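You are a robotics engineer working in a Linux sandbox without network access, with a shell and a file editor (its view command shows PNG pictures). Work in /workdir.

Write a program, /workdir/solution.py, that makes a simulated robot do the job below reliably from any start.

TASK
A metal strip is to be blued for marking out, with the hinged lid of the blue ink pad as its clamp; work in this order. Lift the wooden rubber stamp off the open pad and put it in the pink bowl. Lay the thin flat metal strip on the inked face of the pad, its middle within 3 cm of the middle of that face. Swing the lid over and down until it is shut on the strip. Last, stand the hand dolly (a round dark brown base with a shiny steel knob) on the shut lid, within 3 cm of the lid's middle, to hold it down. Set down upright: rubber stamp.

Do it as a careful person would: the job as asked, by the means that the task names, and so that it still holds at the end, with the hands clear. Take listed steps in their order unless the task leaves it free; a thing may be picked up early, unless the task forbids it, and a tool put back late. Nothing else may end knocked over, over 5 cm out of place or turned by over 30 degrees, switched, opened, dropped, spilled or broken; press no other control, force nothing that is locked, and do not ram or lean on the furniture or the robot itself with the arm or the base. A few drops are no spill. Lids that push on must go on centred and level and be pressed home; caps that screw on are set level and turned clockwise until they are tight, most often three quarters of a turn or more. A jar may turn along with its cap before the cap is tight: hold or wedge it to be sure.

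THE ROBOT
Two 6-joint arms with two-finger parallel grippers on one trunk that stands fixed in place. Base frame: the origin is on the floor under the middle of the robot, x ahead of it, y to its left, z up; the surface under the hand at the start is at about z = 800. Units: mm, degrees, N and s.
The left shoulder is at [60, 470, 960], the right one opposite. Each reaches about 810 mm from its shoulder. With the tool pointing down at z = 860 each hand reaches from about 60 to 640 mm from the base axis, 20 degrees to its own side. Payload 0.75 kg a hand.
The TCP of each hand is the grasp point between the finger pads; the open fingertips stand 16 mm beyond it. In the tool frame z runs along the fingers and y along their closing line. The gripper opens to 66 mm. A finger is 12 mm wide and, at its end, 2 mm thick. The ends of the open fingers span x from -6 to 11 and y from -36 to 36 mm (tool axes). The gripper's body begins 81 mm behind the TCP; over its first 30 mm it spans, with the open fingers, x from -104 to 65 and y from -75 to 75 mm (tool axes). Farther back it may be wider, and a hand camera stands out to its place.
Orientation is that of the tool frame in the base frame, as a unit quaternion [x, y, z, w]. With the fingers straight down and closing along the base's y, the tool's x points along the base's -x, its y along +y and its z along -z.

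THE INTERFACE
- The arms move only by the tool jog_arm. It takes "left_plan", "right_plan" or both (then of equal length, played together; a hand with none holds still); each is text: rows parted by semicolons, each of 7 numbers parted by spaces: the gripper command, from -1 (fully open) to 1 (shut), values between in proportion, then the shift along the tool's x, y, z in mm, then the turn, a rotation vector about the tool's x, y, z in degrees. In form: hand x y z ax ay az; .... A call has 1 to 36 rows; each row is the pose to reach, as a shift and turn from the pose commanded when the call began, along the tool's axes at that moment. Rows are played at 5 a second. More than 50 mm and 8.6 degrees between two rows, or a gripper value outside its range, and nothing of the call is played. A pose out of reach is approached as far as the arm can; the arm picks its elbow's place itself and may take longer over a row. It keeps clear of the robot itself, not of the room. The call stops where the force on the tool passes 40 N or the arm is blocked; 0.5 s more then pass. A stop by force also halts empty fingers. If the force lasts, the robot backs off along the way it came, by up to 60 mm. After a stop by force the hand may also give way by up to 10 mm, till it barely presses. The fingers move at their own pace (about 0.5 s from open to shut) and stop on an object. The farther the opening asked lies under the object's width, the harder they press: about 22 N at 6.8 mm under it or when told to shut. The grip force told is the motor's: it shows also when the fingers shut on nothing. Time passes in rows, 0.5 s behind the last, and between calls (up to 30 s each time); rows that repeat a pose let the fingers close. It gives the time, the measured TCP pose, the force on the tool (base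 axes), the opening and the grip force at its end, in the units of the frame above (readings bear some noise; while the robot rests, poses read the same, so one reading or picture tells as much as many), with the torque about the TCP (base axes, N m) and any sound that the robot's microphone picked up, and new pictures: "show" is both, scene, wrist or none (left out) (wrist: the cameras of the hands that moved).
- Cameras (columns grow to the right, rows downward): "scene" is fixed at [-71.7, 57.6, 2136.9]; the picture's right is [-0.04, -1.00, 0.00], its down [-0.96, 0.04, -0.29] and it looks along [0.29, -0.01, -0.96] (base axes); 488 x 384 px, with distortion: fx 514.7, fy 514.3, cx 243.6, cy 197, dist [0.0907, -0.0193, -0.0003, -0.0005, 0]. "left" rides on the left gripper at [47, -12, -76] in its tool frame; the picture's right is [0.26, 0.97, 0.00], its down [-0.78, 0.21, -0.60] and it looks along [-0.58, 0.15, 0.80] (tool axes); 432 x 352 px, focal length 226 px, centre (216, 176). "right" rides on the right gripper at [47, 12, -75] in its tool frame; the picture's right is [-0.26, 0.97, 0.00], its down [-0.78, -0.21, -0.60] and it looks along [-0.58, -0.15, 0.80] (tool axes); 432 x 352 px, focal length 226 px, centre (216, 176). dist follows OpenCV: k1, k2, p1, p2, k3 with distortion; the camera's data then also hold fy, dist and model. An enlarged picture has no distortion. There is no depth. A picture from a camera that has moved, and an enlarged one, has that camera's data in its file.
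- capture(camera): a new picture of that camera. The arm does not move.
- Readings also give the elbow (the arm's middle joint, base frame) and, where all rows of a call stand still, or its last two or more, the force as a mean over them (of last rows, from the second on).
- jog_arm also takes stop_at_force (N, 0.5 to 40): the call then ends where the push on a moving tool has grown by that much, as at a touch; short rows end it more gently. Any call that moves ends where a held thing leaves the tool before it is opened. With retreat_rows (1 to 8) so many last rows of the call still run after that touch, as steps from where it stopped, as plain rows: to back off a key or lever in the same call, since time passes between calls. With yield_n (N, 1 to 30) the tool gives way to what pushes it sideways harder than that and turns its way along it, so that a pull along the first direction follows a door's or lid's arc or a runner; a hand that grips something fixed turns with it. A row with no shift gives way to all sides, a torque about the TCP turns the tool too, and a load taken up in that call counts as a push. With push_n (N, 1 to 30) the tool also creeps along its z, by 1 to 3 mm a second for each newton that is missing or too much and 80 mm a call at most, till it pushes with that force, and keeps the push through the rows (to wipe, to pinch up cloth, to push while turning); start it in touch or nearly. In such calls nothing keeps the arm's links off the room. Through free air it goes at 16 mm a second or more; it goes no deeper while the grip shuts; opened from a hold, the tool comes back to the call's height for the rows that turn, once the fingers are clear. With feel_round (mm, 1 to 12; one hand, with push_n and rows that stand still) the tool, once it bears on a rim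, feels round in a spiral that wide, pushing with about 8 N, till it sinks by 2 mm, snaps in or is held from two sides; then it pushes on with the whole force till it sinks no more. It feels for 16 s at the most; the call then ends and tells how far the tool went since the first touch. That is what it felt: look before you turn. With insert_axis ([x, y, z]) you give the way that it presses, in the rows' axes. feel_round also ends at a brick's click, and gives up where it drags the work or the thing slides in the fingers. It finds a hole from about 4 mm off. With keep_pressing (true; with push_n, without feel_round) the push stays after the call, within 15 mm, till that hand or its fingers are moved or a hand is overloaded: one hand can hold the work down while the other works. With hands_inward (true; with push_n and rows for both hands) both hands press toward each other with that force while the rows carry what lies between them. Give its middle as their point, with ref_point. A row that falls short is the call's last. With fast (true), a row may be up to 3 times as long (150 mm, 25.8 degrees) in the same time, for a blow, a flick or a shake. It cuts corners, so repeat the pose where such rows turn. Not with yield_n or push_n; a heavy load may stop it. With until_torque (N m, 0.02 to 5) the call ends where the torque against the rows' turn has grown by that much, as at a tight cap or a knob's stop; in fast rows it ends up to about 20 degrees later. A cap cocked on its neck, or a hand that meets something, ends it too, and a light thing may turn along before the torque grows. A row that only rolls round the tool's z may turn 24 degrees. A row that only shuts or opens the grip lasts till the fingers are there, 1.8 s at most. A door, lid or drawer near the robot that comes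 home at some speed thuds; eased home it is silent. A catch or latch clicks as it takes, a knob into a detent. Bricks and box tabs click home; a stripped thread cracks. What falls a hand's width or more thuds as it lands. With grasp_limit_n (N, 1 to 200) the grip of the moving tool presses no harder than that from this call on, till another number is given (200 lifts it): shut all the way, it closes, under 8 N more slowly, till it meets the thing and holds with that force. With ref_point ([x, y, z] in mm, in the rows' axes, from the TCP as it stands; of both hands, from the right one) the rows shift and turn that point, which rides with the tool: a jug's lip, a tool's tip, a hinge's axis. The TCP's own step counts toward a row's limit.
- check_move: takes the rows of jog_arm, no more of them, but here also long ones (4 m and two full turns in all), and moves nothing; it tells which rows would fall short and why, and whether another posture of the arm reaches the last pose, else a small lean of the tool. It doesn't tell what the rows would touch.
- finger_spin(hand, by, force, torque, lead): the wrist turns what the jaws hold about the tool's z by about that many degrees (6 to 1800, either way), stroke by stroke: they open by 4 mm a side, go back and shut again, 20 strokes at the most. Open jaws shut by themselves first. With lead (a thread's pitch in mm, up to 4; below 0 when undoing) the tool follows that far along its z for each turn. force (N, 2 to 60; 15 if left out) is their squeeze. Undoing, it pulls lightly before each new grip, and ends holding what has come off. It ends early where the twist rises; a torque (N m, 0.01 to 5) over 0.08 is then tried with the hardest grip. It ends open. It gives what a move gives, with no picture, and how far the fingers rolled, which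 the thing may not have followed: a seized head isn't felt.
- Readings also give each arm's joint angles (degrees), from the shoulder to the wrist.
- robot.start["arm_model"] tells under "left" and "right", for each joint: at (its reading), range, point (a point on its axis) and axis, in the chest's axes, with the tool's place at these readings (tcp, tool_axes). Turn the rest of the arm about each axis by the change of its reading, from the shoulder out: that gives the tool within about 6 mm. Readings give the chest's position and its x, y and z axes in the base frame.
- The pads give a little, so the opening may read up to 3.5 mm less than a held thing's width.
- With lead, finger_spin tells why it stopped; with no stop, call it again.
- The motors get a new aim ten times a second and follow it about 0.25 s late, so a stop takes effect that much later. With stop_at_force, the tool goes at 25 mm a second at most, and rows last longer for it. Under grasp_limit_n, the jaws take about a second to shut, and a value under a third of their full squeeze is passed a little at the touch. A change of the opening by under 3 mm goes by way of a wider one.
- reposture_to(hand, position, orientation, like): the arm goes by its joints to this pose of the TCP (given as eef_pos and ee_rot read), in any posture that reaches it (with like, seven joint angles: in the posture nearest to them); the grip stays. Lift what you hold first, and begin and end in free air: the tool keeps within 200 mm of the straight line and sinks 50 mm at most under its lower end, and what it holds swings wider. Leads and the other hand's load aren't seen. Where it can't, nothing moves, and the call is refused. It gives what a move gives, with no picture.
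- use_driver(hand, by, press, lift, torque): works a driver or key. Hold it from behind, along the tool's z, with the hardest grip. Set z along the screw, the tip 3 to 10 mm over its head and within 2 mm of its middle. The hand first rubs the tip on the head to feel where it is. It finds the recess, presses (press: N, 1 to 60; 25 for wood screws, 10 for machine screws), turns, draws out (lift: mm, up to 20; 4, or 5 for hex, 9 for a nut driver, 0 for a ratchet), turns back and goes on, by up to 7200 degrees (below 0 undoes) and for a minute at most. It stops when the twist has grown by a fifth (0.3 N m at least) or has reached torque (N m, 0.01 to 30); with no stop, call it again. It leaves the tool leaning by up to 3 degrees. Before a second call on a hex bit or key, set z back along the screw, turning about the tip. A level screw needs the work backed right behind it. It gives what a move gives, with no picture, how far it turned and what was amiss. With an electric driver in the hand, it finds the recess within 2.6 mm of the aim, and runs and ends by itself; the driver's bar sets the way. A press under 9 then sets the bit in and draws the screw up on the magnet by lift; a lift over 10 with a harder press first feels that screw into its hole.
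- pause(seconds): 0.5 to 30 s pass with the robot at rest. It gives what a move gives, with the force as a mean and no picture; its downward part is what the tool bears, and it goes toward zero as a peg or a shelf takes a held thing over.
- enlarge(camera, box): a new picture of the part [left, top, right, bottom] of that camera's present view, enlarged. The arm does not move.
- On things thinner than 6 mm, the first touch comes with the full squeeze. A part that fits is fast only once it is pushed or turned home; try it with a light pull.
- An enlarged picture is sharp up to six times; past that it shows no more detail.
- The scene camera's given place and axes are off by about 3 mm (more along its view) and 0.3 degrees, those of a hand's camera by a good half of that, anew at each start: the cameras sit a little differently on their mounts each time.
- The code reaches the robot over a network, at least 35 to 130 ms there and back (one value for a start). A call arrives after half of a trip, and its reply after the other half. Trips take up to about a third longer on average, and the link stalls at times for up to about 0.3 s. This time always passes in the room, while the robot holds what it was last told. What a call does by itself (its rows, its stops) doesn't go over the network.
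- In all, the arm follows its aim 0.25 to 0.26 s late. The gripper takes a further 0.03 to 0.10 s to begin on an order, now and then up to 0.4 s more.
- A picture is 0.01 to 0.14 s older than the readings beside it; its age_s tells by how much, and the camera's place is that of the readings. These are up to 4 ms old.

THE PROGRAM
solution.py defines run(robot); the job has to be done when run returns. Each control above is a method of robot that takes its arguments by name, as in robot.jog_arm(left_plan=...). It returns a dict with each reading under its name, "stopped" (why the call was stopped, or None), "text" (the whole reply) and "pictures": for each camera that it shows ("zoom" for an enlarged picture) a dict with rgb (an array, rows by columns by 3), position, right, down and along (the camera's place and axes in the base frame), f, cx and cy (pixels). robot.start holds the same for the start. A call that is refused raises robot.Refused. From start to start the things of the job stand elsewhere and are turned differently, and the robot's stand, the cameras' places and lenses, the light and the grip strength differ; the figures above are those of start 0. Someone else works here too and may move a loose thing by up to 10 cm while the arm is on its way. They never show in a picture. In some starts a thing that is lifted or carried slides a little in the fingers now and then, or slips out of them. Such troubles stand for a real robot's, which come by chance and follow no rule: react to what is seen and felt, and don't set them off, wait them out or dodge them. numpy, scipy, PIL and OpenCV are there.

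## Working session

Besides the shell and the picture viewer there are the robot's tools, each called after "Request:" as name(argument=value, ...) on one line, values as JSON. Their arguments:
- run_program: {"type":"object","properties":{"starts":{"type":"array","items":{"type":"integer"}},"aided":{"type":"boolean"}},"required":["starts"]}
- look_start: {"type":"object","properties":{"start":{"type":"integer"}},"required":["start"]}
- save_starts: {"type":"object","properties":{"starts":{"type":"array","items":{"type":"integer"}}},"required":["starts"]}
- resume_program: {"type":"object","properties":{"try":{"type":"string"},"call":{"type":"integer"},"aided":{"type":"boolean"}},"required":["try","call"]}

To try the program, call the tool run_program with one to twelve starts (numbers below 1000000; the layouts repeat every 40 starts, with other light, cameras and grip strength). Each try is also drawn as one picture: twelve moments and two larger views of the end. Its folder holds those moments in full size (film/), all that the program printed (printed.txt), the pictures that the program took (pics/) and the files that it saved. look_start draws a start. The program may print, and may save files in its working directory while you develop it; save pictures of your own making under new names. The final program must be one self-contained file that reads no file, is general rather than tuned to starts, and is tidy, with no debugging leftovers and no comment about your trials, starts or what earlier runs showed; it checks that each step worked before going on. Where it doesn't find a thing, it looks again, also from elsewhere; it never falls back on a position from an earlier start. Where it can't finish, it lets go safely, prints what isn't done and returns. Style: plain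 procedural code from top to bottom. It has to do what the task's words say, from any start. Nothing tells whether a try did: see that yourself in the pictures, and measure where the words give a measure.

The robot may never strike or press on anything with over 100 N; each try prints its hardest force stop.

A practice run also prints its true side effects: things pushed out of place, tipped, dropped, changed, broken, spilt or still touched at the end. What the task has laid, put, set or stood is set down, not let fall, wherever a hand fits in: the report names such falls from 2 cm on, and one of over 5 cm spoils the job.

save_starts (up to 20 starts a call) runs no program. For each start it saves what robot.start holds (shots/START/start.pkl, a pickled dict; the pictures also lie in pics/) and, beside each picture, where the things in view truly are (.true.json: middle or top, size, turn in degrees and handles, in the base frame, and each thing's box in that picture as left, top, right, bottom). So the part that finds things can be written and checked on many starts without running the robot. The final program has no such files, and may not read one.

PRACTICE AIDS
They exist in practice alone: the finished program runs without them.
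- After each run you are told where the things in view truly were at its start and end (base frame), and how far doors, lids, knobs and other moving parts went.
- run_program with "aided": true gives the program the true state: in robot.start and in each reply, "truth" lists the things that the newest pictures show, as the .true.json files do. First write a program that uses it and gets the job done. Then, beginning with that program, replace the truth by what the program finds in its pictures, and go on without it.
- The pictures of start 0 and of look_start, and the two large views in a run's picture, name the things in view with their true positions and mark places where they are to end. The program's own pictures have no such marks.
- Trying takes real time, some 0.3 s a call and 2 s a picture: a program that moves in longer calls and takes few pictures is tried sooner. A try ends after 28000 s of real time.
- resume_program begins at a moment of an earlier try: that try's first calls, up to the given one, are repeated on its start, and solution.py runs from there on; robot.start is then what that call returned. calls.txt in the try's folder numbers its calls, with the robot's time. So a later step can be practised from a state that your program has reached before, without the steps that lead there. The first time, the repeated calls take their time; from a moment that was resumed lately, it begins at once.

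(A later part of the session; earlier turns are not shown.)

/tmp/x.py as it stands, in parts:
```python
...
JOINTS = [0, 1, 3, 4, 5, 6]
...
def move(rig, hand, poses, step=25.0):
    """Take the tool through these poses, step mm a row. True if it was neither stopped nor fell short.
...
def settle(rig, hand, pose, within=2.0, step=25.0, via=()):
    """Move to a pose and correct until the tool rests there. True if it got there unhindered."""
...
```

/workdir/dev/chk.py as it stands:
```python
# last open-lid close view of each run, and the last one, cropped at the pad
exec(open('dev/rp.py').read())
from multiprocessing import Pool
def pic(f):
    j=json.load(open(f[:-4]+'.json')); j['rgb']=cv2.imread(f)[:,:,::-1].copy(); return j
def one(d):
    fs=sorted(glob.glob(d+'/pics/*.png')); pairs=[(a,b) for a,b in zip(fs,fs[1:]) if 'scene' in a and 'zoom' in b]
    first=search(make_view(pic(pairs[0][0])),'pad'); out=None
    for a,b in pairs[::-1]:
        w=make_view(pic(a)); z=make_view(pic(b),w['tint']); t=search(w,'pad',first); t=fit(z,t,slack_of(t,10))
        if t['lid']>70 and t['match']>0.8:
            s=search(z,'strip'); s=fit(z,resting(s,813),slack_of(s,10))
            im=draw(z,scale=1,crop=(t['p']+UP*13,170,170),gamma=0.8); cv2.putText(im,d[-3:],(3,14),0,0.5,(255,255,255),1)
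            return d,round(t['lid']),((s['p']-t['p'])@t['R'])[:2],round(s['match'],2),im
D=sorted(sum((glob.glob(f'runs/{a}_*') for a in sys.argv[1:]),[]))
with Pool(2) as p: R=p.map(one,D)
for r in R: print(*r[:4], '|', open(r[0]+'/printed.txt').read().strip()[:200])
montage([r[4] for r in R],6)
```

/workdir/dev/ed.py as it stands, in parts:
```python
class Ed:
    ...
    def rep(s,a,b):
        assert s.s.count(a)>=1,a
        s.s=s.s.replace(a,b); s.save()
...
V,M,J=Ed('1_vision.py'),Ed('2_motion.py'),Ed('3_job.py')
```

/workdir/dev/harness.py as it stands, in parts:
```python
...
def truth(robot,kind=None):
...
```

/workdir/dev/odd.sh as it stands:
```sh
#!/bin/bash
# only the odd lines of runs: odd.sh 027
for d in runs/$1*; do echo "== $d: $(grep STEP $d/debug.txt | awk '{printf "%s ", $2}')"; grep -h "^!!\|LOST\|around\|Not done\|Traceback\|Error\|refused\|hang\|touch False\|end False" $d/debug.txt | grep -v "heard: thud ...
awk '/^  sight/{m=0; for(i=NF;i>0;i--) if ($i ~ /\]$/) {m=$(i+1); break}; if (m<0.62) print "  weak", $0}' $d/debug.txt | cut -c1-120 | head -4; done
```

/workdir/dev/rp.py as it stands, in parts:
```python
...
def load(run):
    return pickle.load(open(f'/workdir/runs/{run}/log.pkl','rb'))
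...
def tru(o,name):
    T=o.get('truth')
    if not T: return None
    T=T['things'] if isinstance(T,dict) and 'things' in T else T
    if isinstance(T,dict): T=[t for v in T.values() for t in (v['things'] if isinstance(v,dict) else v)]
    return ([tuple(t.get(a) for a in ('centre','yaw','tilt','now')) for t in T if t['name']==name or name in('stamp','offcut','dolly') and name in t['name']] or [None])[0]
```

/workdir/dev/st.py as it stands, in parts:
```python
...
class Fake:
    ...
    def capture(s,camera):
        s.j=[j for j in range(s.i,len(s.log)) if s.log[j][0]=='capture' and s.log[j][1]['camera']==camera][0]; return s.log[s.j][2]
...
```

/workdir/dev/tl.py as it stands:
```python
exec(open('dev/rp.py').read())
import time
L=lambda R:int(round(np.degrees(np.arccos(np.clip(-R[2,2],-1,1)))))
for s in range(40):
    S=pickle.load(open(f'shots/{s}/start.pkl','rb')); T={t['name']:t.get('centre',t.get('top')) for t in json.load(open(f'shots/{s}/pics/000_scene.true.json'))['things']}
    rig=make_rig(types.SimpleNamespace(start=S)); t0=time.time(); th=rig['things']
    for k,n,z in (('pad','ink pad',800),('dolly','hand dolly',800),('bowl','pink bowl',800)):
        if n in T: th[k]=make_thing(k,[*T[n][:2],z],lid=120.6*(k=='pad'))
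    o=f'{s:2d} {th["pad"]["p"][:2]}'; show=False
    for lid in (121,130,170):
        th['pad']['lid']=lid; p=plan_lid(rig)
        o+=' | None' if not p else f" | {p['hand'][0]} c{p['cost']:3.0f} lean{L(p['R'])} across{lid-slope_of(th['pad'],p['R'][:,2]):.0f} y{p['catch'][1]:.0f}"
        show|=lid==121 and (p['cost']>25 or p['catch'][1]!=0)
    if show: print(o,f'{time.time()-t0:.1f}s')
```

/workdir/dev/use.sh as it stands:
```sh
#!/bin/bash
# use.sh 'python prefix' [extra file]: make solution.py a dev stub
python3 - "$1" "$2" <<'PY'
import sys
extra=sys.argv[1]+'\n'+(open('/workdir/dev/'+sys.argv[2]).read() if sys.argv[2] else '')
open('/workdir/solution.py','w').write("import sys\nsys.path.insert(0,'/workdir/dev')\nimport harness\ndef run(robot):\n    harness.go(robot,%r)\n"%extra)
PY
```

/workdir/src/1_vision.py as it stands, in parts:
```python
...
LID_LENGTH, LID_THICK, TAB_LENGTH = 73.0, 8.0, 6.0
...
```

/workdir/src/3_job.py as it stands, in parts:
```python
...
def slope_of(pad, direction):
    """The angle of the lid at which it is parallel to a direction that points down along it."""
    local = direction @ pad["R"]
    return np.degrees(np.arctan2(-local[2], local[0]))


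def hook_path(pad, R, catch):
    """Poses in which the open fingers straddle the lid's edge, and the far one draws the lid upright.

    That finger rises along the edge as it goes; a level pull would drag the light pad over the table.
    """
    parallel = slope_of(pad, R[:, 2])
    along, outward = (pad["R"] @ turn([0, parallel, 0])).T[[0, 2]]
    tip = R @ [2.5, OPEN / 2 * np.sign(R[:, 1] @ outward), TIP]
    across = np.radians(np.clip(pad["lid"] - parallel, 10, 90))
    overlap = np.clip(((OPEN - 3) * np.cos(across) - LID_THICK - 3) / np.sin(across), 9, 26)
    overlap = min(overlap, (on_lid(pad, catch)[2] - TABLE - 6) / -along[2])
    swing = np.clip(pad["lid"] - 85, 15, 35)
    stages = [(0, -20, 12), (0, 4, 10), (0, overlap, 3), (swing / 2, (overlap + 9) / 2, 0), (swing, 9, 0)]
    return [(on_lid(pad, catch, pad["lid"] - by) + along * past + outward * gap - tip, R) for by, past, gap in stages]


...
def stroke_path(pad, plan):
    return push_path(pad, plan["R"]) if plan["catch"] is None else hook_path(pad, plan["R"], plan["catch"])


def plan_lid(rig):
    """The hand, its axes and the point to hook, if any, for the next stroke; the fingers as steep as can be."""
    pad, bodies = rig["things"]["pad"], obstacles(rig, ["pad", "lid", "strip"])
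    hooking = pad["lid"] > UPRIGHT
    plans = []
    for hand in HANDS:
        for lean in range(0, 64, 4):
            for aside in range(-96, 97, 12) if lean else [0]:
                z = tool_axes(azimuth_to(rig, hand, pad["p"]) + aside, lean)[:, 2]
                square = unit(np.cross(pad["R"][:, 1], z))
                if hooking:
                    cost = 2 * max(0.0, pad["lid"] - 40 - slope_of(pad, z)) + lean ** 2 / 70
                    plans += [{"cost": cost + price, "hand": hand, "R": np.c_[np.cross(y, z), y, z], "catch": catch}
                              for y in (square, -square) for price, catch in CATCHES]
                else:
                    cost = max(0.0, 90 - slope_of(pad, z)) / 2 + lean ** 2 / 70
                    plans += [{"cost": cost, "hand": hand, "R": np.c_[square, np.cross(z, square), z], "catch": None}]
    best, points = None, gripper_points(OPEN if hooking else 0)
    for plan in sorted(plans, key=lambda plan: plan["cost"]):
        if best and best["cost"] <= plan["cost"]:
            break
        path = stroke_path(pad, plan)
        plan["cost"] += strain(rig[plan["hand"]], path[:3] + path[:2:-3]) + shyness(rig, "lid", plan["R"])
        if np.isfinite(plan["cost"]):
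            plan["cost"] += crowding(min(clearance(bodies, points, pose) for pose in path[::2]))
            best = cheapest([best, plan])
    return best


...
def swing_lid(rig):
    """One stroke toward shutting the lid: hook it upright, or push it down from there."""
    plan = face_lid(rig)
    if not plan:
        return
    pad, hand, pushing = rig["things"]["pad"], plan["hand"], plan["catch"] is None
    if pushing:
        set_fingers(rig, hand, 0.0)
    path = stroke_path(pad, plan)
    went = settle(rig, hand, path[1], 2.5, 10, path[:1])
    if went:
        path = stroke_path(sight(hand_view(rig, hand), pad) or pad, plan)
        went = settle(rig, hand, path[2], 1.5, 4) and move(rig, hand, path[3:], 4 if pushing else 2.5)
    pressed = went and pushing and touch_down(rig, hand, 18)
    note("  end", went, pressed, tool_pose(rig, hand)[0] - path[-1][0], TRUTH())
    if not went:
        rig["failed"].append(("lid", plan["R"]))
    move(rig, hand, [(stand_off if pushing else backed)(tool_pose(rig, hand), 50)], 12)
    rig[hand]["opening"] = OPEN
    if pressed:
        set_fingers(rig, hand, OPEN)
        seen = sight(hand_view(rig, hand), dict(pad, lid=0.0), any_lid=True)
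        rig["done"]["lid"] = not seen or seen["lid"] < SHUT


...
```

```bash
cd /workdir && cat > dev/hk.py <<'EOF'
exec(open('dev/rp.py').read())
log=load(sys.argv[1]); a,b=int(sys.argv[2]),int(sys.argv[3]); h=sys.argv[4]
for i in range(a,b):
    n,k,o=log[i]
    s=f"{i} {n} p{np.array(o[h+'_eef_pos'])} F{np.array(o[h+'_wrist_force'])} q{np.array(o[h+'_joint angles'])[JOINTS]}"
    if n=='jog_arm':
        rows=k[h+'_plan'].split(';'); s+=f" rows{len(rows)} first{np.array(rows[0].split(),float)[1:]} last{np.array(rows[-1].split(),float)[1:]}"
    else: s+=f" lid {tru(o,'ink pad lid')} pad {tru(o,'ink pad')}"
    print(s)
EOF
python dev/hk.py 053_start246 98 117 left
```

```text
Traceback (most recent call last):
  File "/workdir/dev/hk.py", line 5, in <module>
    s=f"{i} {n} p{np.array(o[h+'_eef_pos'])} F{np.array(o[h+'_wrist_force'])} q{np.array(o[h+'_joint angles'])[JOINTS]}"
                           ~^^^^^^^^^^^^^^
KeyError: 'left_eef_pos'
```

```bash
cd /workdir && sed -i 's/^    s=f"{i} {n} p{.*$/    s=f"{i} {n} "+(f"p{np.array(o[h+chr(95)+chr(101)*2+chr(102)+chr(95)+chr(112)+chr(111)+chr(115)])}" if h+"_eef_pos" in o else "")+(" F%s q%s"%(np.array(o[h+"_wrist_force"]),np.array(o[h+"_joint angles"])[JOINTS]) if h+"_eef_pos" in o else "")/' dev/hk.py && python dev/hk.py 053_start246 98 117 left
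```

```text
98 capture  lid ([694.0, 153.0, 840.0], None, None, 121.5) pad ([633.0, 153.0, 806.0], -90.0, 0, None)
99 jog_arm p[655.3 211.4 934.6] F[25.8 -9.5 -0.1] q[ 20.2  41.8  56.9  14.2  49.2 -85.8] rows2 first[ -3.3  11.6 -21.7  -4.1  -1.8   0.1] last[ -2.1   9.1 -14.2  -6.   -3.2   0.2]
100 capture  lid ([694.0, 153.0, 840.0], None, None, 121.5) pad ([633.0, 153.0, 806.0], -90.0, 0, None)
101 jog_arm p[687.7 192.8 861.8] F[-23.6   8.6   2.3] q[ 20.8  55.4  45.5  14.5  46.1 -86.4] rows9 first[  4.  -11.8  30.2   1.6   0.3  -0.1] last[ 15.8 -20.8  99.2   1.2   0.3  -0. ]
102 jog_arm p[686.7 191.1 869.4] F[21.5 -7.1 -4.8] q[ 21.1  54.6  45.6  13.8  46.3 -85.2] rows1 first[-13.9  16.8 -26.4  -1.7  -0.3   0.5] last[-13.9  16.8 -26.4  -1.7  -0.3   0.5]
103 jog_arm p[683.8 190.1 861.3] F[-18.8   7.5   1.6] q[ 21.2  55.3  45.4  14.2  47.  -85.6] rows1 first[ 10.2 -26.1  28.8   3.5   0.3  -0.2] last[ 10.2 -26.1  28.8   3.5   0.3  -0.2]
104 jog_arm p[684.6 189.5 861. ] F[ 29.9 -12.   -3.1] q[ 21.2  55.5  45.2  14.3  46.8 -85.8] rows1 first[ -6.9  18.2 -23.2  -3.   -0.5   0.5] last[ -6.9  18.2 -23.2  -3.   -0.5   0.5]
105 jog_arm p[684.8 191.  861.1] F[14.2 -6.5 -7. ] q[ 21.2  55.3  45.6  13.8  46.6 -86. ] rows1 first[ 2.4  1.8 -2.  -0.3  0.5  0.3] last[ 2.4  1.8 -2.  -0.3  0.5  0.3]
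106 capture  lid ([694.0, 153.0, 840.0], None, None, 121.5) pad ([633.0, 153.0, 806.0], -90.0, 0, None)
107 jog_arm p[694.3 191.2 846.6] F[ 3.4 -2.5  5.1] q[ 20.7  58.1  43.3  14.9  44.9 -86.7] rows5 first[  7.3 -16.1  24.8   1.7   0.   -0.8] last[ 14.6 -20.4  38.7   1.5  -0.1  -1.3]
108 jog_arm p[687.1 194.3 839.8] F[26.5 -9.8 -4.6] q[ 20.8  57.4  45.5  14.5  45.1 -85.9] rows2 first[  0.6 -13.1   4.8   2.2   0.6  -0.1] last[-10.    6.  -18.7  -0.    0.1   0.4]
109 jog_arm p[689.3 189.1 840.5] F[-25.6   9.9   2.1] q[ 21.   58.4  43.6  14.9  45.7 -87. ] rows2 first[  5.9 -13.4  21.6   1.5   0.2   0.5] last[  2.8 -11.8  22.    1.3  -0.3   0.6]
110 jog_arm p[688.7 187.9 840.3] F[ 30.9 -10.2  -5.6] q[ 21.2  58.   44.5  14.5  44.7 -86.4] rows1 first[ -5.9  17.8 -23.1  -2.9   0.2  -0. ] last[ -5.9  17.8 -23.1  -2.9   0.2  -0. ]
111 jog_arm p[689.9 188.8 846.1] F[ 0.1 -0.5 -7.7] q[ 21.1  57.9  43.6  14.5  45.7 -86. ] rows1 first[ 1.3  6.7 -5.7 -0.2 -0.4 -0.6] last[ 1.3  6.7 -5.7 -0.2 -0.4 -0.6]
112 jog_arm p[638.  193.3 866. ] F[23.  -8.5 -4.4] q[ 22.6  43.5  67.5  16.2  36.2 -88. ] rows24 first[ 1.6 -6.   1.9  0.3  0.2 -0.2] last[-17.7 -40.4 -36.7   0.7  -0.1   0.7]
113 jog_arm p[614.8 211.1 905.5] F[19.3 -8.3 -4.4] q[ 21.7  34.9  75.   16.7  37.7 -89.3] rows5 first[  2.8   0.6 -10.2  -0.    0.1  -0.2] last[  4.2  -2.5 -49.3   0.7   0.2  -0.2]
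114 jog_arm p[ 249.8  468.2 1038.7] F[10.2 -1.6  2.2] q[  2.9 -32.8 124.   -2.2  88.3   0.1] rows23 first[ -4.6   5.9 -24.5   0.    0.3  -0. ] last[ 114.  -272.9 -357.4    6.9   42.1  -93.6]
115 capture  lid ([702.0, 156.0, 812.0], None, None, 170.0) pad ([627.0, 153.0, 806.0], -87.0, 0, None)
116 enlarge  lid ([702.0, 156.0, 812.0], None, None, 170.0) pad ([627.0, 153.0, 806.0], -87.0, 0, None)
```

```bash
cd /workdir && cat > solution.py <<'EOF'
import pickle, numpy as np, sys
sys.path.insert(0,'/workdir/dev')
import harness
from scipy.spatial.transform import Rotation as Ro
def run(robot):
    log=pickle.load(open('/workdir/runs/053_start246/log.pkl','rb'))
    def T(tag,o=None):
        print(tag,o and (o['left_eef_pos'],o['left_wrist_force']),harness.truth(robot))
    T('begin')
    for i in range(107,112):
        o=robot.jog_arm(**log[i][1]); T(i,o)
    robot.capture(camera='left')
    rows=[np.array(r.split(),float) for r in log[112][1]['left_plan'].split(';')]
    p0,R0=np.zeros(3),np.eye(3)
    for j in range(0,len(rows),3):
        part=rows[j:j+3]
        plan=';'.join(' '.join('%.3f'%v for v in (r[0],*(R0.T@(r[1:4]-p0)),*Ro.from_matrix(R0.T@Ro.from_rotvec(r[4:],degrees=True).as_matrix()).as_rotvec(degrees=True))) for r in part)
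        o=robot.jog_arm(left_plan=plan); T(('part',j),o); robot.capture(camera='left')
        p0,R0=part[-1][1:4],Ro.from_rotvec(part[-1][4:],degrees=True).as_matrix()
    o=robot.jog_arm(**log[113][1]); T(113,o)
EOF
python - <<'EOF'
import pickle,numpy as np
np.set_printoptions(suppress=True,precision=1,linewidth=200)
log=pickle.load(open('/workdir/runs/053_start246/log.pkl','rb'))
print(np.array([r.split() for r in log[112][1]['left_plan'].split(';')],float)[:,1:])
EOF
```

```text
[[  1.6  -6.    1.9   0.3   0.2  -0.2]
 [ -1.8  -8.3   0.5   0.4   0.1   0.4]
 [ -2.5  -9.8  -1.2   0.4   0.1   0.5]
 [ -3.1 -11.3  -3.    0.4   0.1   0.5]
 [ -3.8 -12.8  -4.7   0.5   0.1   0.5]
 [ -4.5 -14.2  -6.5   0.5   0.1   0.5]
 [ -5.2 -15.7  -8.2   0.5   0.1   0.5]
 [ -5.9 -17.2 -10.    0.5   0.    0.6]
 [ -6.5 -18.7 -11.7   0.5   0.    0.6]
 [ -7.2 -20.1 -13.5   0.5   0.    0.6]
 [ -7.9 -21.6 -15.2   0.6   0.    0.6]
 [ -8.6 -23.1 -17.    0.6   0.    0.6]
 [ -9.3 -24.5 -18.6   0.6   0.    0.6]
 [-10.1 -26.  -20.3   0.6   0.    0.6]
 [-10.8 -27.4 -21.9   0.6   0.    0.7]
 [-11.6 -28.9 -23.5   0.6  -0.    0.7]
 [-12.4 -30.3 -25.2   0.6  -0.    0.7]
 [-13.1 -31.7 -26.8   0.6  -0.    0.7]
 [-13.9 -33.2 -28.5   0.6  -0.    0.7]
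 [-14.6 -34.6 -30.1   0.6  -0.    0.7]
 [-15.4 -36.1 -31.7   0.7  -0.1   0.7]
 [-16.1 -37.5 -33.4   0.7  -0.1   0.7]
 [-16.9 -38.9 -35.    0.7  -0.1   0.7]
 [-17.7 -40.4 -36.7   0.7  -0.1   0.7]]
```

Request:
resume_program(try="053_start246", call=107, aided=true)

```text
start 246: the program ran to its end; ended at 154 s after 38 calls; force stops 0; side effects: none; picture: runs/054_start246/film.png
truly, at the start (base frame, mm): rubber stamp middle [624.0, 150.0, 851.0], turned -90.0 degrees; pink bowl top [595.0, -77.0, 804.0], turned -78.0 degrees; aluminium offcut middle [623.0, 285.0, 801.0], turned -90.0 degrees; ink pad middle [634.0, 150.0, 806.0], turned -90.0 degrees; ink pad lid middle [695.0, 150.0, 841.0], turned to 120.6 degrees (shut 0.0, open 170.0); hand dolly middle [478.0, 138.0, 831.0], turned 27.0 degrees; pink bowl middle [595.0, -77.0, 828.0], turned -78.0 degrees
truly, at the end (base frame, mm): rubber stamp middle [595.0, -77.0, 842.0], turned -134.0 degrees; aluminium offcut middle [627.0, 150.0, 814.0], turned -46.0 degrees; ink pad middle [626.0, 153.0, 806.0], turned -88.0 degrees; ink pad lid middle [701.0, 156.0, 818.0], turned to 160.5 degrees (shut 0.0, open 170.0); hand dolly middle [478.0, 138.0, 831.0], turned 27.0 degrees; wood chip middle [784.0, 320.0, 802.0], turned -90.0 degrees; pink bowl middle [597.0, -76.0, 828.0], turned -77.0 degrees; small tin lid middle [915.0, 12.0, 825.0], turned -4.0 degrees; small tin lid middle [915.0, 16.0, 805.0], turned -4.0 degrees; small tin lid middle [917.0, 14.0, 815.0], turned 4.0 degrees
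truly, parts that move: ink pad lid turns from 0 (shut) to 170 (open) degrees: 120.6 at the start, 120.6 to 160.5 on the way, 160.5 at the end
begin None ([633.0, 153.0, 806.0], -90.0, 0, 121.5)
107 ([693.6, 191.3, 845.0], [-10.7, 3.3, 3.5]) ([633.0, 153.0, 806.0], -90.0, 0, 121.5)
108 ([687.5, 193.7, 839.7], [24.6, -8.5, -5.3]) ([626.0, 153.0, 806.0], -88.0, 0, 137.7)
109 ([688.9, 189.3, 840.8], [-26.5, 11.2, 2.0]) ([626.0, 153.0, 806.0], -88.0, 0, 143.0)
110 ([688.9, 188.0, 839.8], [31.6, -11.7, -5.4]) ([626.0, 153.0, 806.0], -88.0, 0, 160.5)
111 ([689.5, 189.1, 844.5], [0.5, -1.1, -7.9]) ([626.0, 153.0, 806.0], -88.0, 0, 160.5)
('part', 0) ([683.6, 191.9, 845.7], [28.5, -10.4, -5.2]) ([626.0, 153.0, 806.0], -88.0, 0, 160.5)
('part', 3) ([677.7, 192.3, 848.6], [28.5, -11.1, -4.0]) ([626.0, 153.0, 806.0], -88.0, 0, 160.5)
('part', 6) ([671.0, 191.7, 851.4], [28.5, -9.4, -3.8]) ([626.0, 153.0, 806.0], -88.0, 0, 160.5)
('part', 9) ([665.4, 192.3, 854.9], [26.1, -9.5, -3.6]) ([626.0, 153.0, 806.0], -88.0, 0, 160.5)
('part', 12) ([658.6, 192.8, 857.4], [25.9, -9.1, -3.9]) ([626.0, 153.0, 806.0], -88.0, 0, 160.5)
('part', 15) ([651.5, 192.8, 861.7], [25.7, -9.4, -5.2]) ([626.0, 153.0, 806.0], -88.0, 0, 160.5)
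('part', 18) ([645.8, 192.6, 863.8], [24.7, -9.8, -4.4]) ([626.0, 153.0, 806.0], -88.0, 0, 160.5)
('part', 21) ([639.2, 193.2, 867.0], [22.4, -8.6, -4.2]) ([626.0, 153.0, 806.0], -88.0, 0, 160.5)
113 ([616.2, 211.3, 906.5], [18.4, -8.4, -4.8]) ([626.0, 153.0, 806.0], -88.0, 0, 160.5)
```

```bash
cd /workdir && cat dev/ed.py && grep -n "^HINGE\|^LID_\|TAB_LENGTH\|^def on_lid" -A1 src/1_vision.py | head -30 && python dev/tl.py
```

```text
class Ed:
    def __init__(s,p): s.p='/workdir/src/'+p; s.s=open(s.p).read()
    def rep(s,a,b):
        assert s.s.count(a)>=1,a
        s.s=s.s.replace(a,b); s.save()
    def span(s,a,b,new):
        i=s.s.index(a); j=s.s.index(b,i) if b else len(s.s); s.s=s.s[:i]+new+s.s[j:]; s.save()
    def save(s): open(s.p,'w').write(s.s)
V,M,J=Ed('1_vision.py'),Ed('2_motion.py'),Ed('3_job.py')
87:HINGE = np.array([37.0, 0.0, 11.0])
88:LID_LENGTH, LID_THICK, TAB_LENGTH = 73.0, 8.0, 6.0
89-LID = [slab((-LID_LENGTH, 0), (-54, 54), (0, LID_THICK)),
90:       box((-LID_LENGTH - TAB_LENGTH, -LID_LENGTH), (-13, 13), (LID_THICK - 3, LID_THICK))]
91-
--
97:def on_lid(pad, points, angle=None):
98-    """Base coordinates of points given from the hinge, in the axes of the shut lid."""
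 2 [571. -50.] | r c 63 lean36 across49 y-38 | r c 87 lean36 across64 y-38 | r c208 lean36 across115 y-38 2.1s
 4 [522.  50.] | l c 28 lean40 across41 y0 | l c 51 lean36 across48 y38 | l c140 lean32 across94 y38 1.5s
 6 [634. 150.] | l c 81 lean36 across60 y38 | l c105 lean40 across72 y38 | l c213 lean40 across112 y38 2.1s
 9 [500.  11.] | l c 31 lean36 across45 y0 | l c 50 lean36 across46 y38 | l c140 lean40 across87 y38 1.5s
18 [558.  50.] | l c 52 lean36 across49 y38 | l c 76 lean36 across58 y38 | l c171 lean36 across104 y38 1.8s
26 [570. -50.] | r c 62 lean36 across49 y-38 | r c 87 lean36 across64 y-38 | r c207 lean36 across115 y-38 2.1s
35 [540.  50.] | l c 39 lean36 across40 y38 | l c 62 lean40 across51 y38 | l c154 lean36 across97 y38 1.7s
38 [560.  50.] | l c 53 lean36 across49 y38 | l c 78 lean36 across58 y38 | l c173 lean36 across104 y38 1.9s
```

```bash
cd /workdir && cp -r src dev/src_v7 && python - <<'EOF'
exec(open('dev/ed.py').read())
J.rep('''    That finger rises along the edge as it goes; a level pull would drag the light pad over the table.
''','''    That finger rises along the edge as it goes; a level pull would drag the light pad over the table.
    The near finger keeps well clear of the lid's inner face, where a slight touch would open it flat.
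''')
J.rep("- LID_THICK - 3) / np.sin(across), 9, 26)","- LID_THICK - 10) / np.sin(across), 9, 26)")
J.rep('''                if hooking:
                    cost = 2 * max(0.0, pad["lid"] - 40 - slope_of(pad, z)) + lean ** 2 / 70
''','''                if hooking:
                    across = pad["lid"] - slope_of(pad, z)
                    cost = 2 * max(0.0, across - 40) + lean ** 2 / 70 if across < 80 else np.inf
''')
J.rep('''        went = settle(rig, hand, path[2], 1.5, 4) and move(rig, hand, path[3:], 4 if pushing else 2.5)
''','''        if pushing:
            went = settle(rig, hand, path[2], 1.5, 4) and move(rig, hand, path[3:], 4)
        else:
            went = move(rig, hand, path[2:], 2.5)
''')
J.rep('''        if best and best["cost"] <= plan["cost"]:
            break
        path = stroke_path(pad, plan)''','''        if plan["cost"] >= (best["cost"] if best else np.inf):
            break
        path = stroke_path(pad, plan)''')
EOF
python dev/tl.py; dev/use.sh "" ""
```

```text
 2 [571. -50.] | r c 63 lean36 across49 y-38 | r c 87 lean36 across64 y-38 | None 1.5s
 4 [522.  50.] | l c 28 lean40 across41 y0 | l c 51 lean36 across48 y38 | l c152 lean48 across80 y38 1.2s
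 6 [634. 150.] | l c 80 lean36 across60 y38 | l c105 lean40 across72 y38 | None 1.6s
 9 [500.  11.] | l c 31 lean36 across45 y0 | l c 50 lean36 across46 y38 | None 1.2s
18 [558.  50.] | l c 52 lean36 across49 y38 | l c 76 lean36 across58 y38 | None 1.4s
26 [570. -50.] | r c 62 lean36 across49 y-38 | r c 87 lean36 across64 y-38 | None 1.5s
35 [540.  50.] | l c 39 lean36 across40 y38 | l c 62 lean40 across51 y38 | None 1.3s
38 [560.  50.] | l c 53 lean36 across49 y38 | l c 78 lean36 across58 y38 | None 1.5s
```

Request:
run_program(starts=[246,86,46,126,206,6,242,258,251,250], aided=true)

```text
start 246: the program ran to its end; ended at 241 s after 181 calls; force stops 0; side effects: none; picture: runs/055_start246/film.png
truly, at the start (base frame, mm): rubber stamp middle [624.0, 150.0, 851.0], turned -90.0 degrees; pink bowl top [595.0, -77.0, 804.0], turned -78.0 degrees; aluminium offcut middle [623.0, 285.0, 801.0], turned -90.0 degrees; ink pad middle [634.0, 150.0, 806.0], turned -90.0 degrees; ink pad lid middle [695.0, 150.0, 841.0], turned to 120.6 degrees (shut 0.0, open 170.0); hand dolly middle [478.0, 138.0, 831.0], turned 27.0 degrees; pink bowl middle [595.0, -77.0, 828.0], turned -78.0 degrees
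truly, at the end (base frame, mm): rubber stamp middle [595.0, -78.0, 842.0], turned -134.0 degrees; ink pad middle [615.0, 146.0, 806.0], turned -85.0 degrees; ink pad lid middle [614.0, 146.0, 817.0], turned to 0.6 degrees (shut 0.0, open 170.0); hand dolly middle [609.0, 144.0, 850.0], turned 35.0 degrees
truly, parts that move: ink pad lid turns from 0 (shut) to 170 (open) degrees: 120.6 at the start, 0.2 to 122.9 on the way, 0.6 at the end

start 86: the program ran to its end; ended at 213 s after 163 calls; force stops 0; side effects: none; picture: runs/055_start86/film.png
truly, at the start (base frame, mm): rubber stamp middle [624.0, 150.0, 851.0], turned -90.0 degrees; pink bowl top [595.0, -77.0, 804.0], turned -78.0 degrees; aluminium offcut middle [623.0, 285.0, 801.0], turned -90.0 degrees; ink pad middle [634.0, 150.0, 806.0], turned -90.0 degrees; ink pad lid middle [695.0, 150.0, 841.0], turned to 120.6 degrees (shut 0.0, open 170.0); hand dolly middle [478.0, 138.0, 831.0], turned 27.0 degrees; pink bowl middle [595.0, -77.0, 828.0], turned -78.0 degrees
truly, at the end (base frame, mm): rubber stamp middle [595.0, -77.0, 842.0], turned -130.0 degrees; ink pad middle [629.0, 153.0, 806.0], turned -91.0 degrees; ink pad lid middle [628.0, 153.0, 817.0], turned to 0.6 degrees (shut 0.0, open 170.0); hand dolly middle [625.0, 153.0, 850.0], turned 36.0 degrees
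truly, parts that move: ink pad lid turns from 0 (shut) to 170 (open) degrees: 120.6 at the start, 0.2 to 123.7 on the way, 0.6 at the end

start 46: the program ran to its end; ended at 256 s after 178 calls; force stops 0; side effects: none; picture: runs/055_start46/film.png
truly, at the start (base frame, mm): rubber stamp middle [624.0, 150.0, 851.0], turned -90.0 degrees; pink bowl top [595.0, -77.0, 804.0], turned -78.0 degrees; aluminium offcut middle [623.0, 285.0, 801.0], turned -90.0 degrees; ink pad middle [634.0, 150.0, 806.0], turned -90.0 degrees; ink pad lid middle [695.0, 150.0, 841.0], turned to 120.6 degrees (shut 0.0, open 170.0); hand dolly middle [478.0, 138.0, 831.0], turned 27.0 degrees; pink bowl middle [595.0, -77.0, 828.0], turned -78.0 degrees
truly, at the end (base frame, mm): rubber stamp middle [594.0, -77.0, 842.0], turned -128.0 degrees; ink pad middle [607.0, 139.0, 806.0], turned -80.0 degrees; ink pad lid middle [606.0, 139.0, 817.0], turned to 0.7 degrees (shut 0.0, open 170.0); hand dolly middle [606.0, 138.0, 850.0], turned 34.0 degrees
truly, parts that move: ink pad lid turns from 0 (shut) to 170 (open) degrees: 120.6 at the start, 0.2 to 122.1 on the way, 0.7 at the end

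start 126: the program ran to its end; ended at 260 s after 188 calls; force stops 0; side effects: none; picture: runs/055_start126/film.png
truly, at the start (base frame, mm): rubber stamp middle [624.0, 150.0, 851.0], turned -90.0 degrees; pink bowl top [595.0, -77.0, 804.0], turned -78.0 degrees; aluminium offcut middle [623.0, 285.0, 801.0], turned -90.0 degrees; ink pad middle [634.0, 150.0, 806.0], turned -90.0 degrees; ink pad lid middle [695.0, 150.0, 841.0], turned to 120.6 degrees (shut 0.0, open 170.0); hand dolly middle [478.0, 138.0, 831.0], turned 27.0 degrees; pink bowl middle [595.0, -77.0, 828.0], turned -78.0 degrees
truly, at the end (base frame, mm): rubber stamp middle [594.0, -73.0, 842.0], turned -133.0 degrees; ink pad middle [621.0, 144.0, 806.0], turned -88.0 degrees; ink pad lid middle [621.0, 144.0, 817.0], turned to 0.7 degrees (shut 0.0, open 170.0); hand dolly middle [618.0, 146.0, 850.0], turned 35.0 degrees
truly, parts that move: ink pad lid turns from 0 (shut) to 170 (open) degrees: 120.6 at the start, 0.2 to 122.6 on the way, 0.7 at the end

start 206: the program ran to its end; ended at 272 s after 176 calls; force stops 0; side effects: none; picture: runs/055_start206/film.png
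truly, at the start (base frame, mm): rubber stamp middle [624.0, 150.0, 851.0], turned -90.0 degrees; pink bowl top [595.0, -77.0, 804.0], turned -78.0 degrees; aluminium offcut middle [623.0, 285.0, 801.0], turned -90.0 degrees; ink pad middle [634.0, 150.0, 806.0], turned -90.0 degrees; ink pad lid middle [695.0, 150.0, 841.0], turned to 120.6 degrees (shut 0.0, open 170.0); hand dolly middle [478.0, 138.0, 831.0], turned 27.0 degrees; pink bowl middle [595.0, -77.0, 828.0], turned -78.0 degrees
truly, at the end (base frame, mm): rubber stamp middle [595.0, -76.0, 842.0], turned -134.0 degrees; ink pad middle [611.0, 145.0, 806.0], turned -81.0 degrees; ink pad lid middle [610.0, 145.0, 817.0], turned to 0.6 degrees (shut 0.0, open 170.0); hand dolly middle [610.0, 147.0, 850.0], turned 34.0 degrees
truly, parts that move: ink pad lid turns from 0 (shut) to 170 (open) degrees: 120.6 at the start, 0.3 to 122.4 on the way, 0.6 at the end

start 6: the program ran to its end; ended at 216 s after 160 calls; force stops 0; side effects: none; picture: runs/055_start6/film.png
truly, at the start (base frame, mm): rubber stamp middle [624.0, 150.0, 851.0], turned -90.0 degrees; pink bowl top [595.0, -77.0, 804.0], turned -78.0 degrees; aluminium offcut middle [623.0, 285.0, 801.0], turned -90.0 degrees; ink pad middle [634.0, 150.0, 806.0], turned -90.0 degrees; ink pad lid middle [695.0, 150.0, 841.0], turned to 120.6 degrees (shut 0.0, open 170.0); hand dolly middle [478.0, 138.0, 831.0], turned 27.0 degrees; pink bowl middle [595.0, -77.0, 828.0], turned -78.0 degrees
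truly, at the end (base frame, mm): rubber stamp middle [597.0, -77.0, 842.0], turned -132.0 degrees; ink pad middle [625.0, 149.0, 806.0], turned -89.0 degrees; ink pad lid middle [624.0, 149.0, 817.0], turned to 0.6 degrees (shut 0.0, open 170.0); hand dolly middle [619.0, 148.0, 850.0], turned 35.0 degrees
truly, parts that move: ink pad lid turns from 0 (shut) to 170 (open) degrees: 120.6 at the start, 0.2 to 121.3 on the way, 0.6 at the end

start 242: the program ran to its end; ended at 197 s after 150 calls; force stops 0; side effects: none; picture: runs/055_start242/film.png
truly, at the start (base frame, mm): rubber stamp middle [561.0, -50.0, 851.0], turned -90.0 degrees; pink bowl top [699.0, -232.0, 804.0], turned 154.0 degrees; aluminium offcut middle [582.0, 106.0, 801.0], turned -90.0 degrees; ink pad middle [571.0, -50.0, 806.0], turned -90.0 degrees; ink pad lid middle [632.0, -50.0, 841.0], turned to 120.6 degrees (shut 0.0, open 170.0); hand dolly middle [353.0, -182.0, 831.0], turned -114.0 degrees; pink bowl middle [699.0, -232.0, 828.0], turned 154.0 degrees; wood chip middle [721.0, 120.0, 802.0], turned -90.0 degrees
truly, at the end (base frame, mm): rubber stamp middle [702.0, -233.0, 842.0], turned -111.0 degrees; aluminium offcut middle [571.0, -53.0, 814.0], turned -47.0 degrees; ink pad middle [571.0, -49.0, 806.0], turned -90.0 degrees; ink pad lid middle [570.0, -49.0, 817.0], turned to 0.6 degrees (shut 0.0, open 170.0); hand dolly middle [568.0, -49.0, 850.0], turned -119.0 degrees
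truly, parts that move: ink pad lid turns from 0 (shut) to 170 (open) degrees: 120.6 at the start, 0.2 to 121.1 on the way, 0.6 at the end

start 258: the program ran to its end; ended at 227 s after 178 calls; force stops 0; side effects: none; picture: runs/055_start258/film.png
truly, at the start (base frame, mm): rubber stamp middle [548.0, 50.0, 851.0], turned -90.0 degrees; pink bowl top [644.0, -189.0, 804.0], turned 10.0 degrees; aluminium offcut middle [490.0, 71.0, 801.0], turned -90.0 degrees; ink pad middle [558.0, 50.0, 806.0], turned -90.0 degrees; ink pad lid middle [619.0, 50.0, 841.0], turned to 120.6 degrees (shut 0.0, open 170.0); hand dolly middle [363.0, -1.0, 831.0], turned -176.0 degrees; pink bowl middle [644.0, -189.0, 828.0], turned 10.0 degrees
truly, at the end (base frame, mm): rubber stamp middle [646.0, -190.0, 842.0], turned -113.0 degrees; ink pad middle [554.0, 48.0, 806.0], turned -90.0 degrees; ink pad lid middle [553.0, 48.0, 817.0], turned to 0.6 degrees (shut 0.0, open 170.0); hand dolly middle [554.0, 48.0, 850.0], turned -155.0 degrees
truly, parts that move: ink pad lid turns from 0 (shut) to 170 (open) degrees: 120.6 at the start, 0.2 to 122.7 on the way, 0.6 at the end

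start 251: the program ran to its end; ended at 190 s after 146 calls; force stops 0; side effects: none; picture: runs/055_start251/film.png
truly, at the start (base frame, mm): rubber stamp middle [501.0, 50.0, 851.0], turned -90.0 degrees; pink bowl top [658.0, -169.0, 804.0], turned -116.0 degrees; aluminium offcut middle [594.0, 184.0, 801.0], turned -90.0 degrees; ink pad middle [511.0, 50.0, 806.0], turned -90.0 degrees; ink pad lid middle [572.0, 50.0, 841.0], turned to 120.6 degrees (shut 0.0, open 170.0); hand dolly middle [377.0, -184.0, 831.0], turned 25.0 degrees; wood chip middle [661.0, 220.0, 802.0], turned -90.0 degrees
truly, at the end (base frame, mm): rubber stamp middle [660.0, -169.0, 842.0], turned -113.0 degrees; pink bowl top [659.0, -168.0, 804.0], turned -116.0 degrees; ink pad middle [513.0, 54.0, 806.0], turned -91.0 degrees; ink pad lid middle [512.0, 54.0, 817.0], turned to 0.6 degrees (shut 0.0, open 170.0); hand dolly middle [507.0, 52.0, 850.0], turned 64.0 degrees
truly, parts that move: ink pad lid turns from 0 (shut) to 170 (open) degrees: 120.6 at the start, 0.2 to 122 on the way, 0.6 at the end

start 250: the program ran to its end; ended at 221 s after 174 calls; force stops 0; side effects: none; picture: runs/055_start250/film.png
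truly, at the start (base frame, mm): rubber stamp middle [440.0, -16.0, 851.0], turned -90.0 degrees; pink bowl top [653.0, -169.0, 804.0], turned 144.0 degrees; aluminium offcut middle [451.0, 223.0, 801.0], turned -90.0 degrees; ink pad middle [450.0, -16.0, 806.0], turned -90.0 degrees; ink pad lid middle [511.0, -16.0, 841.0], turned to 120.6 degrees (shut 0.0, open 170.0); hand dolly middle [292.0, -101.0, 831.0], turned -143.0 degrees; wood chip middle [600.0, 154.0, 802.0], turned -90.0 degrees
truly, at the end (base frame, mm): rubber stamp middle [652.0, -169.0, 842.0], turned -114.0 degrees; aluminium offcut middle [457.0, -7.0, 814.0], turned -68.0 degrees; ink pad middle [457.0, -6.0, 806.0], turned -90.0 degrees; ink pad lid middle [456.0, -6.0, 817.0], turned to 0.6 degrees (shut 0.0, open 170.0); hand dolly middle [457.0, -2.0, 850.0], turned -150.0 degrees
truly, parts that move: ink pad lid turns from 0 (shut) to 170 (open) degrees: 120.6 at the start, 0.4 to 124.6 on the way, 0.6 at the end
```

```bash
cd /workdir && dev/odd.sh 055; for s in 246 46 126 206 86 6 250; do echo "-- $s"; grep -h "^lid\|^  end" runs/055_start$s/debug.txt | cut -c1-170; done; python dev/chk.py 055
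```

```text
== runs/055_start126: stamp stamp strip strip lid lid dolly 
  weak   sight strip [-0.  0. -0.] [-0. -0. -0.] 0.0
== runs/055_start206: stamp stamp strip lid lid lid dolly 
== runs/055_start242: stamp strip lid lid dolly 
== runs/055_start246: stamp stamp strip lid lid lid dolly 
== runs/055_start250: stamp strip strip lid lid dolly 
!! stopped 55 stopped in row 1 (left hand): the held thing left the tool; the commanded pose is now the measured one
== runs/055_start251: stamp strip lid lid dolly dolly 
  weak   sight dolly [-3.4  6.7  0.2] [-0.  0.  0.] 0.26
  weak   sight dolly [-1.   0.5  0.2] [ 0.  0. -0.] 0.6
  weak   sight pad [-1.6 -0.1  0.1] [ 0.  -0.  -0.1] 0.53 0.0 1.97
== runs/055_start258: stamp stamp strip lid lid dolly dolly 
!! stopped 20 stopped in row 1 (right hand): the held thing left the tool; the commanded pose is now the measured one
  LOST
!! stopped 138 stopped in row 10 (left hand): the held thing left the tool; the commanded pose is now the measured one
  LOST
== runs/055_start46: stamp stamp strip lid lid lid dolly 
== runs/055_start6: stamp stamp strip lid lid dolly 
== runs/055_start86: stamp stamp strip lid lid dolly 
-- 246
lid [-73.  38.   8.] left 77.4 z [ 44.1 -38.9 -80.9] x [ 19.1  92.1 -33.9] 61.3 ([630.0, 150.0, 806.0], -90.0, 0, 122.9)
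  end True False [0.4 1.8 2.1] ([617.0, 146.0, 806.0], -84.0, 0, 103.0)
lid [-79.   0.   8.] left 14.63 z [ 39.2 -35.7 -84.8] x [  6.1  93.  -36.3] 67.3 ([617.0, 146.0, 806.0], -84.0, 0, 101.3)
  end True False [0.8 3.  0.7] ([617.0, 146.0, 806.0], -84.0, 0, 83.6)
lid None left 37.5 z [ 47.5 -43.3 -76.6] x [-86.8  -8.6 -49. ] 60.7 ([617.0, 146.0, 806.0], -84.0, 0, 83.0)
  end True True [ 2.3 -1.9  0.5] ([619.0, 144.0, 806.0], -84.0, 0, 1.6)
-- 46
lid [-73.  38.   8.] left 82.9 z [ 44.2 -38.8 -80.9] x [ 19.4  92.2 -33.6] 61.2 ([630.0, 147.0, 806.0], -90.0, 0, 122.1)
  end True False [ 0.9 -1.1  3.5] ([609.0, 139.0, 806.0], -80.0, 0, 114.3)
lid [-79.   0.   8.] left 28.0 z [ 33.9 -48.  -80.9] x [  1.1  86.2 -50.7] 72.7 ([609.0, 139.0, 806.0], -80.0, 0, 114.3)
  end True False [-0.6  0.8 -0.2] ([609.0, 139.0, 806.0], -80.0, 0, 82.8)
lid None left 34.6 z [ 50.5 -30.1 -80.9] x [-86.3 -15.1 -48.2] 61.2 ([609.0, 139.0, 806.0], -80.0, 0, 80.9)
  end True True [ 1.1  1.  -2.4] ([609.0, 139.0, 806.0], -80.0, 0, 2.9)
-- 126
lid [-73.  38.   8.] left 83.0 z [ 44.2 -38.7 -80.9] x [ 19.5  92.2 -33.5] 61.1 ([631.0, 148.0, 806.0], -91.0, 0, 122.6)
  end True False [0.3 1.1 0.6] ([624.0, 145.0, 806.0], -88.0, 0, 94.3)
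lid None left 60.0 z [ 51.9 -46.2 -71.9] x [-82.   -3.  -57.2] 55.1 ([624.0, 145.0, 806.0], -88.0, 0, 92.6)
  end True True [ 1.3 -2.2 -0.9] ([625.0, 143.0, 806.0], -87.0, 0, 1.5)
-- 206
lid [-73.  38.   8.] left 90.4 z [ 49.  -41.7 -76.6] x [-22.7 -90.9  35. ] 57.4 ([636.0, 153.0, 806.0], -90.0, 0, 122.4)
  end True False [1.1 1.4 0.3] ([615.0, 145.0, 806.0], -81.0, 0, 119.7)
lid [-73.  38.   8.] left 46.9 z [ 26.2 -58.7 -76.6] x [ -0.3 -79.4  60.7] 77.9 ([615.0, 145.0, 806.0], -81.0, 0, 119.4)
  end True False [-0.4 -0.8  0.6] ([614.0, 145.0, 806.0], -80.0, 0, 85.9)
lid None left 41.8 z [ 47.8 -43.  -76.6] x [-87.5 -15.2 -46. ] 62.6 ([614.0, 145.0, 806.0], -80.0, 0, 84.0)
  end True True [ 3.6 -0.9  3.1] ([616.0, 143.0, 806.0], -80.0, 0, 0.9)
-- 86
lid [-73.  38.   8.] left 85.3 z [ 44.2 -38.8 -80.9] x [ 20.7  92.1 -32.9] 60.8 ([631.0, 152.0, 806.0], -91.0, 0, 123.7)
  end True False [ 0.8  2.2 -0.1] ([631.0, 152.0, 806.0], -91.0, 0, 91.0)
lid None left 56.3 z [ 66.3 -20.7 -71.9] x [-73.3   1.3 -68. ] 47.2 ([631.0, 152.0, 806.0], -91.0, 0, 89.0)
  end True True [ 2.  -0.6  0. ] ([632.0, 151.0, 806.0], -91.0, 0, 1.0)
-- 6
lid [-73.  38.   8.] left 74.9 z [ 44.1 -38.8 -80.9] x [ 19.8  92.1 -33.4] 61.1 ([629.0, 150.0, 806.0], -91.0, 0, 121.3)
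  end True False [0.7 2.6 0.9] ([625.0, 149.0, 806.0], -89.0, 0, 91.6)
lid None left 51.5 z [ 55.9 -31.7 -76.6] x [-81.1  -1.7 -58.5] 54.2 ([625.0, 149.0, 806.0], -89.0, 0, 89.9)
  end True True [ 0.2 -1.2 -2.9] ([627.0, 148.0, 806.0], -88.0, 0, 1.6)
-- 250
lid [-79.   0.   8.] right 18.51 z [  5.4  58.5 -80.9] x [  2.6 -81.1 -58.5] 86.6 ([459.0, -7.0, 806.0], -91.0, 0, 124.6)
  end True False [0.5 0.  0.6] ([459.0, -7.0, 806.0], -91.0, 0, 90.2)
lid None right 19.1 z [ 22.9  41.  -88.3] x [-96.9   1.5 -24.5] 75.8 ([459.0, -7.0, 806.0], -91.0, 0, 88.7)
  end True True [0.1 3.6 0.2] ([460.0, -3.0, 806.0], -91.0, 0, 1.0)
runs/055_start126 93 [4.2 2.9] 1.0 | 
runs/055_start206 84 [-3.4 -1.8] 1.0 | 
runs/055_start242 86 [-0.  -3.9] 1.0 | 
runs/055_start246 83 [ 1.8 -1.7] 1.0 | 
runs/055_start250 92 [ 0.  -1.5] 1.0 | 
runs/055_start251 90 [-1.4 -4.7] 1.0 | 
runs/055_start258 87 [ 2.5 -0.5] 1.0 | 
runs/055_start46 82 [ 4.1 -2.9] 0.99 | 
runs/055_start6 90 [1.4 1. ] 1.0 | 
runs/055_start86 89 [-2.  -2.3] 1.0 | 
```

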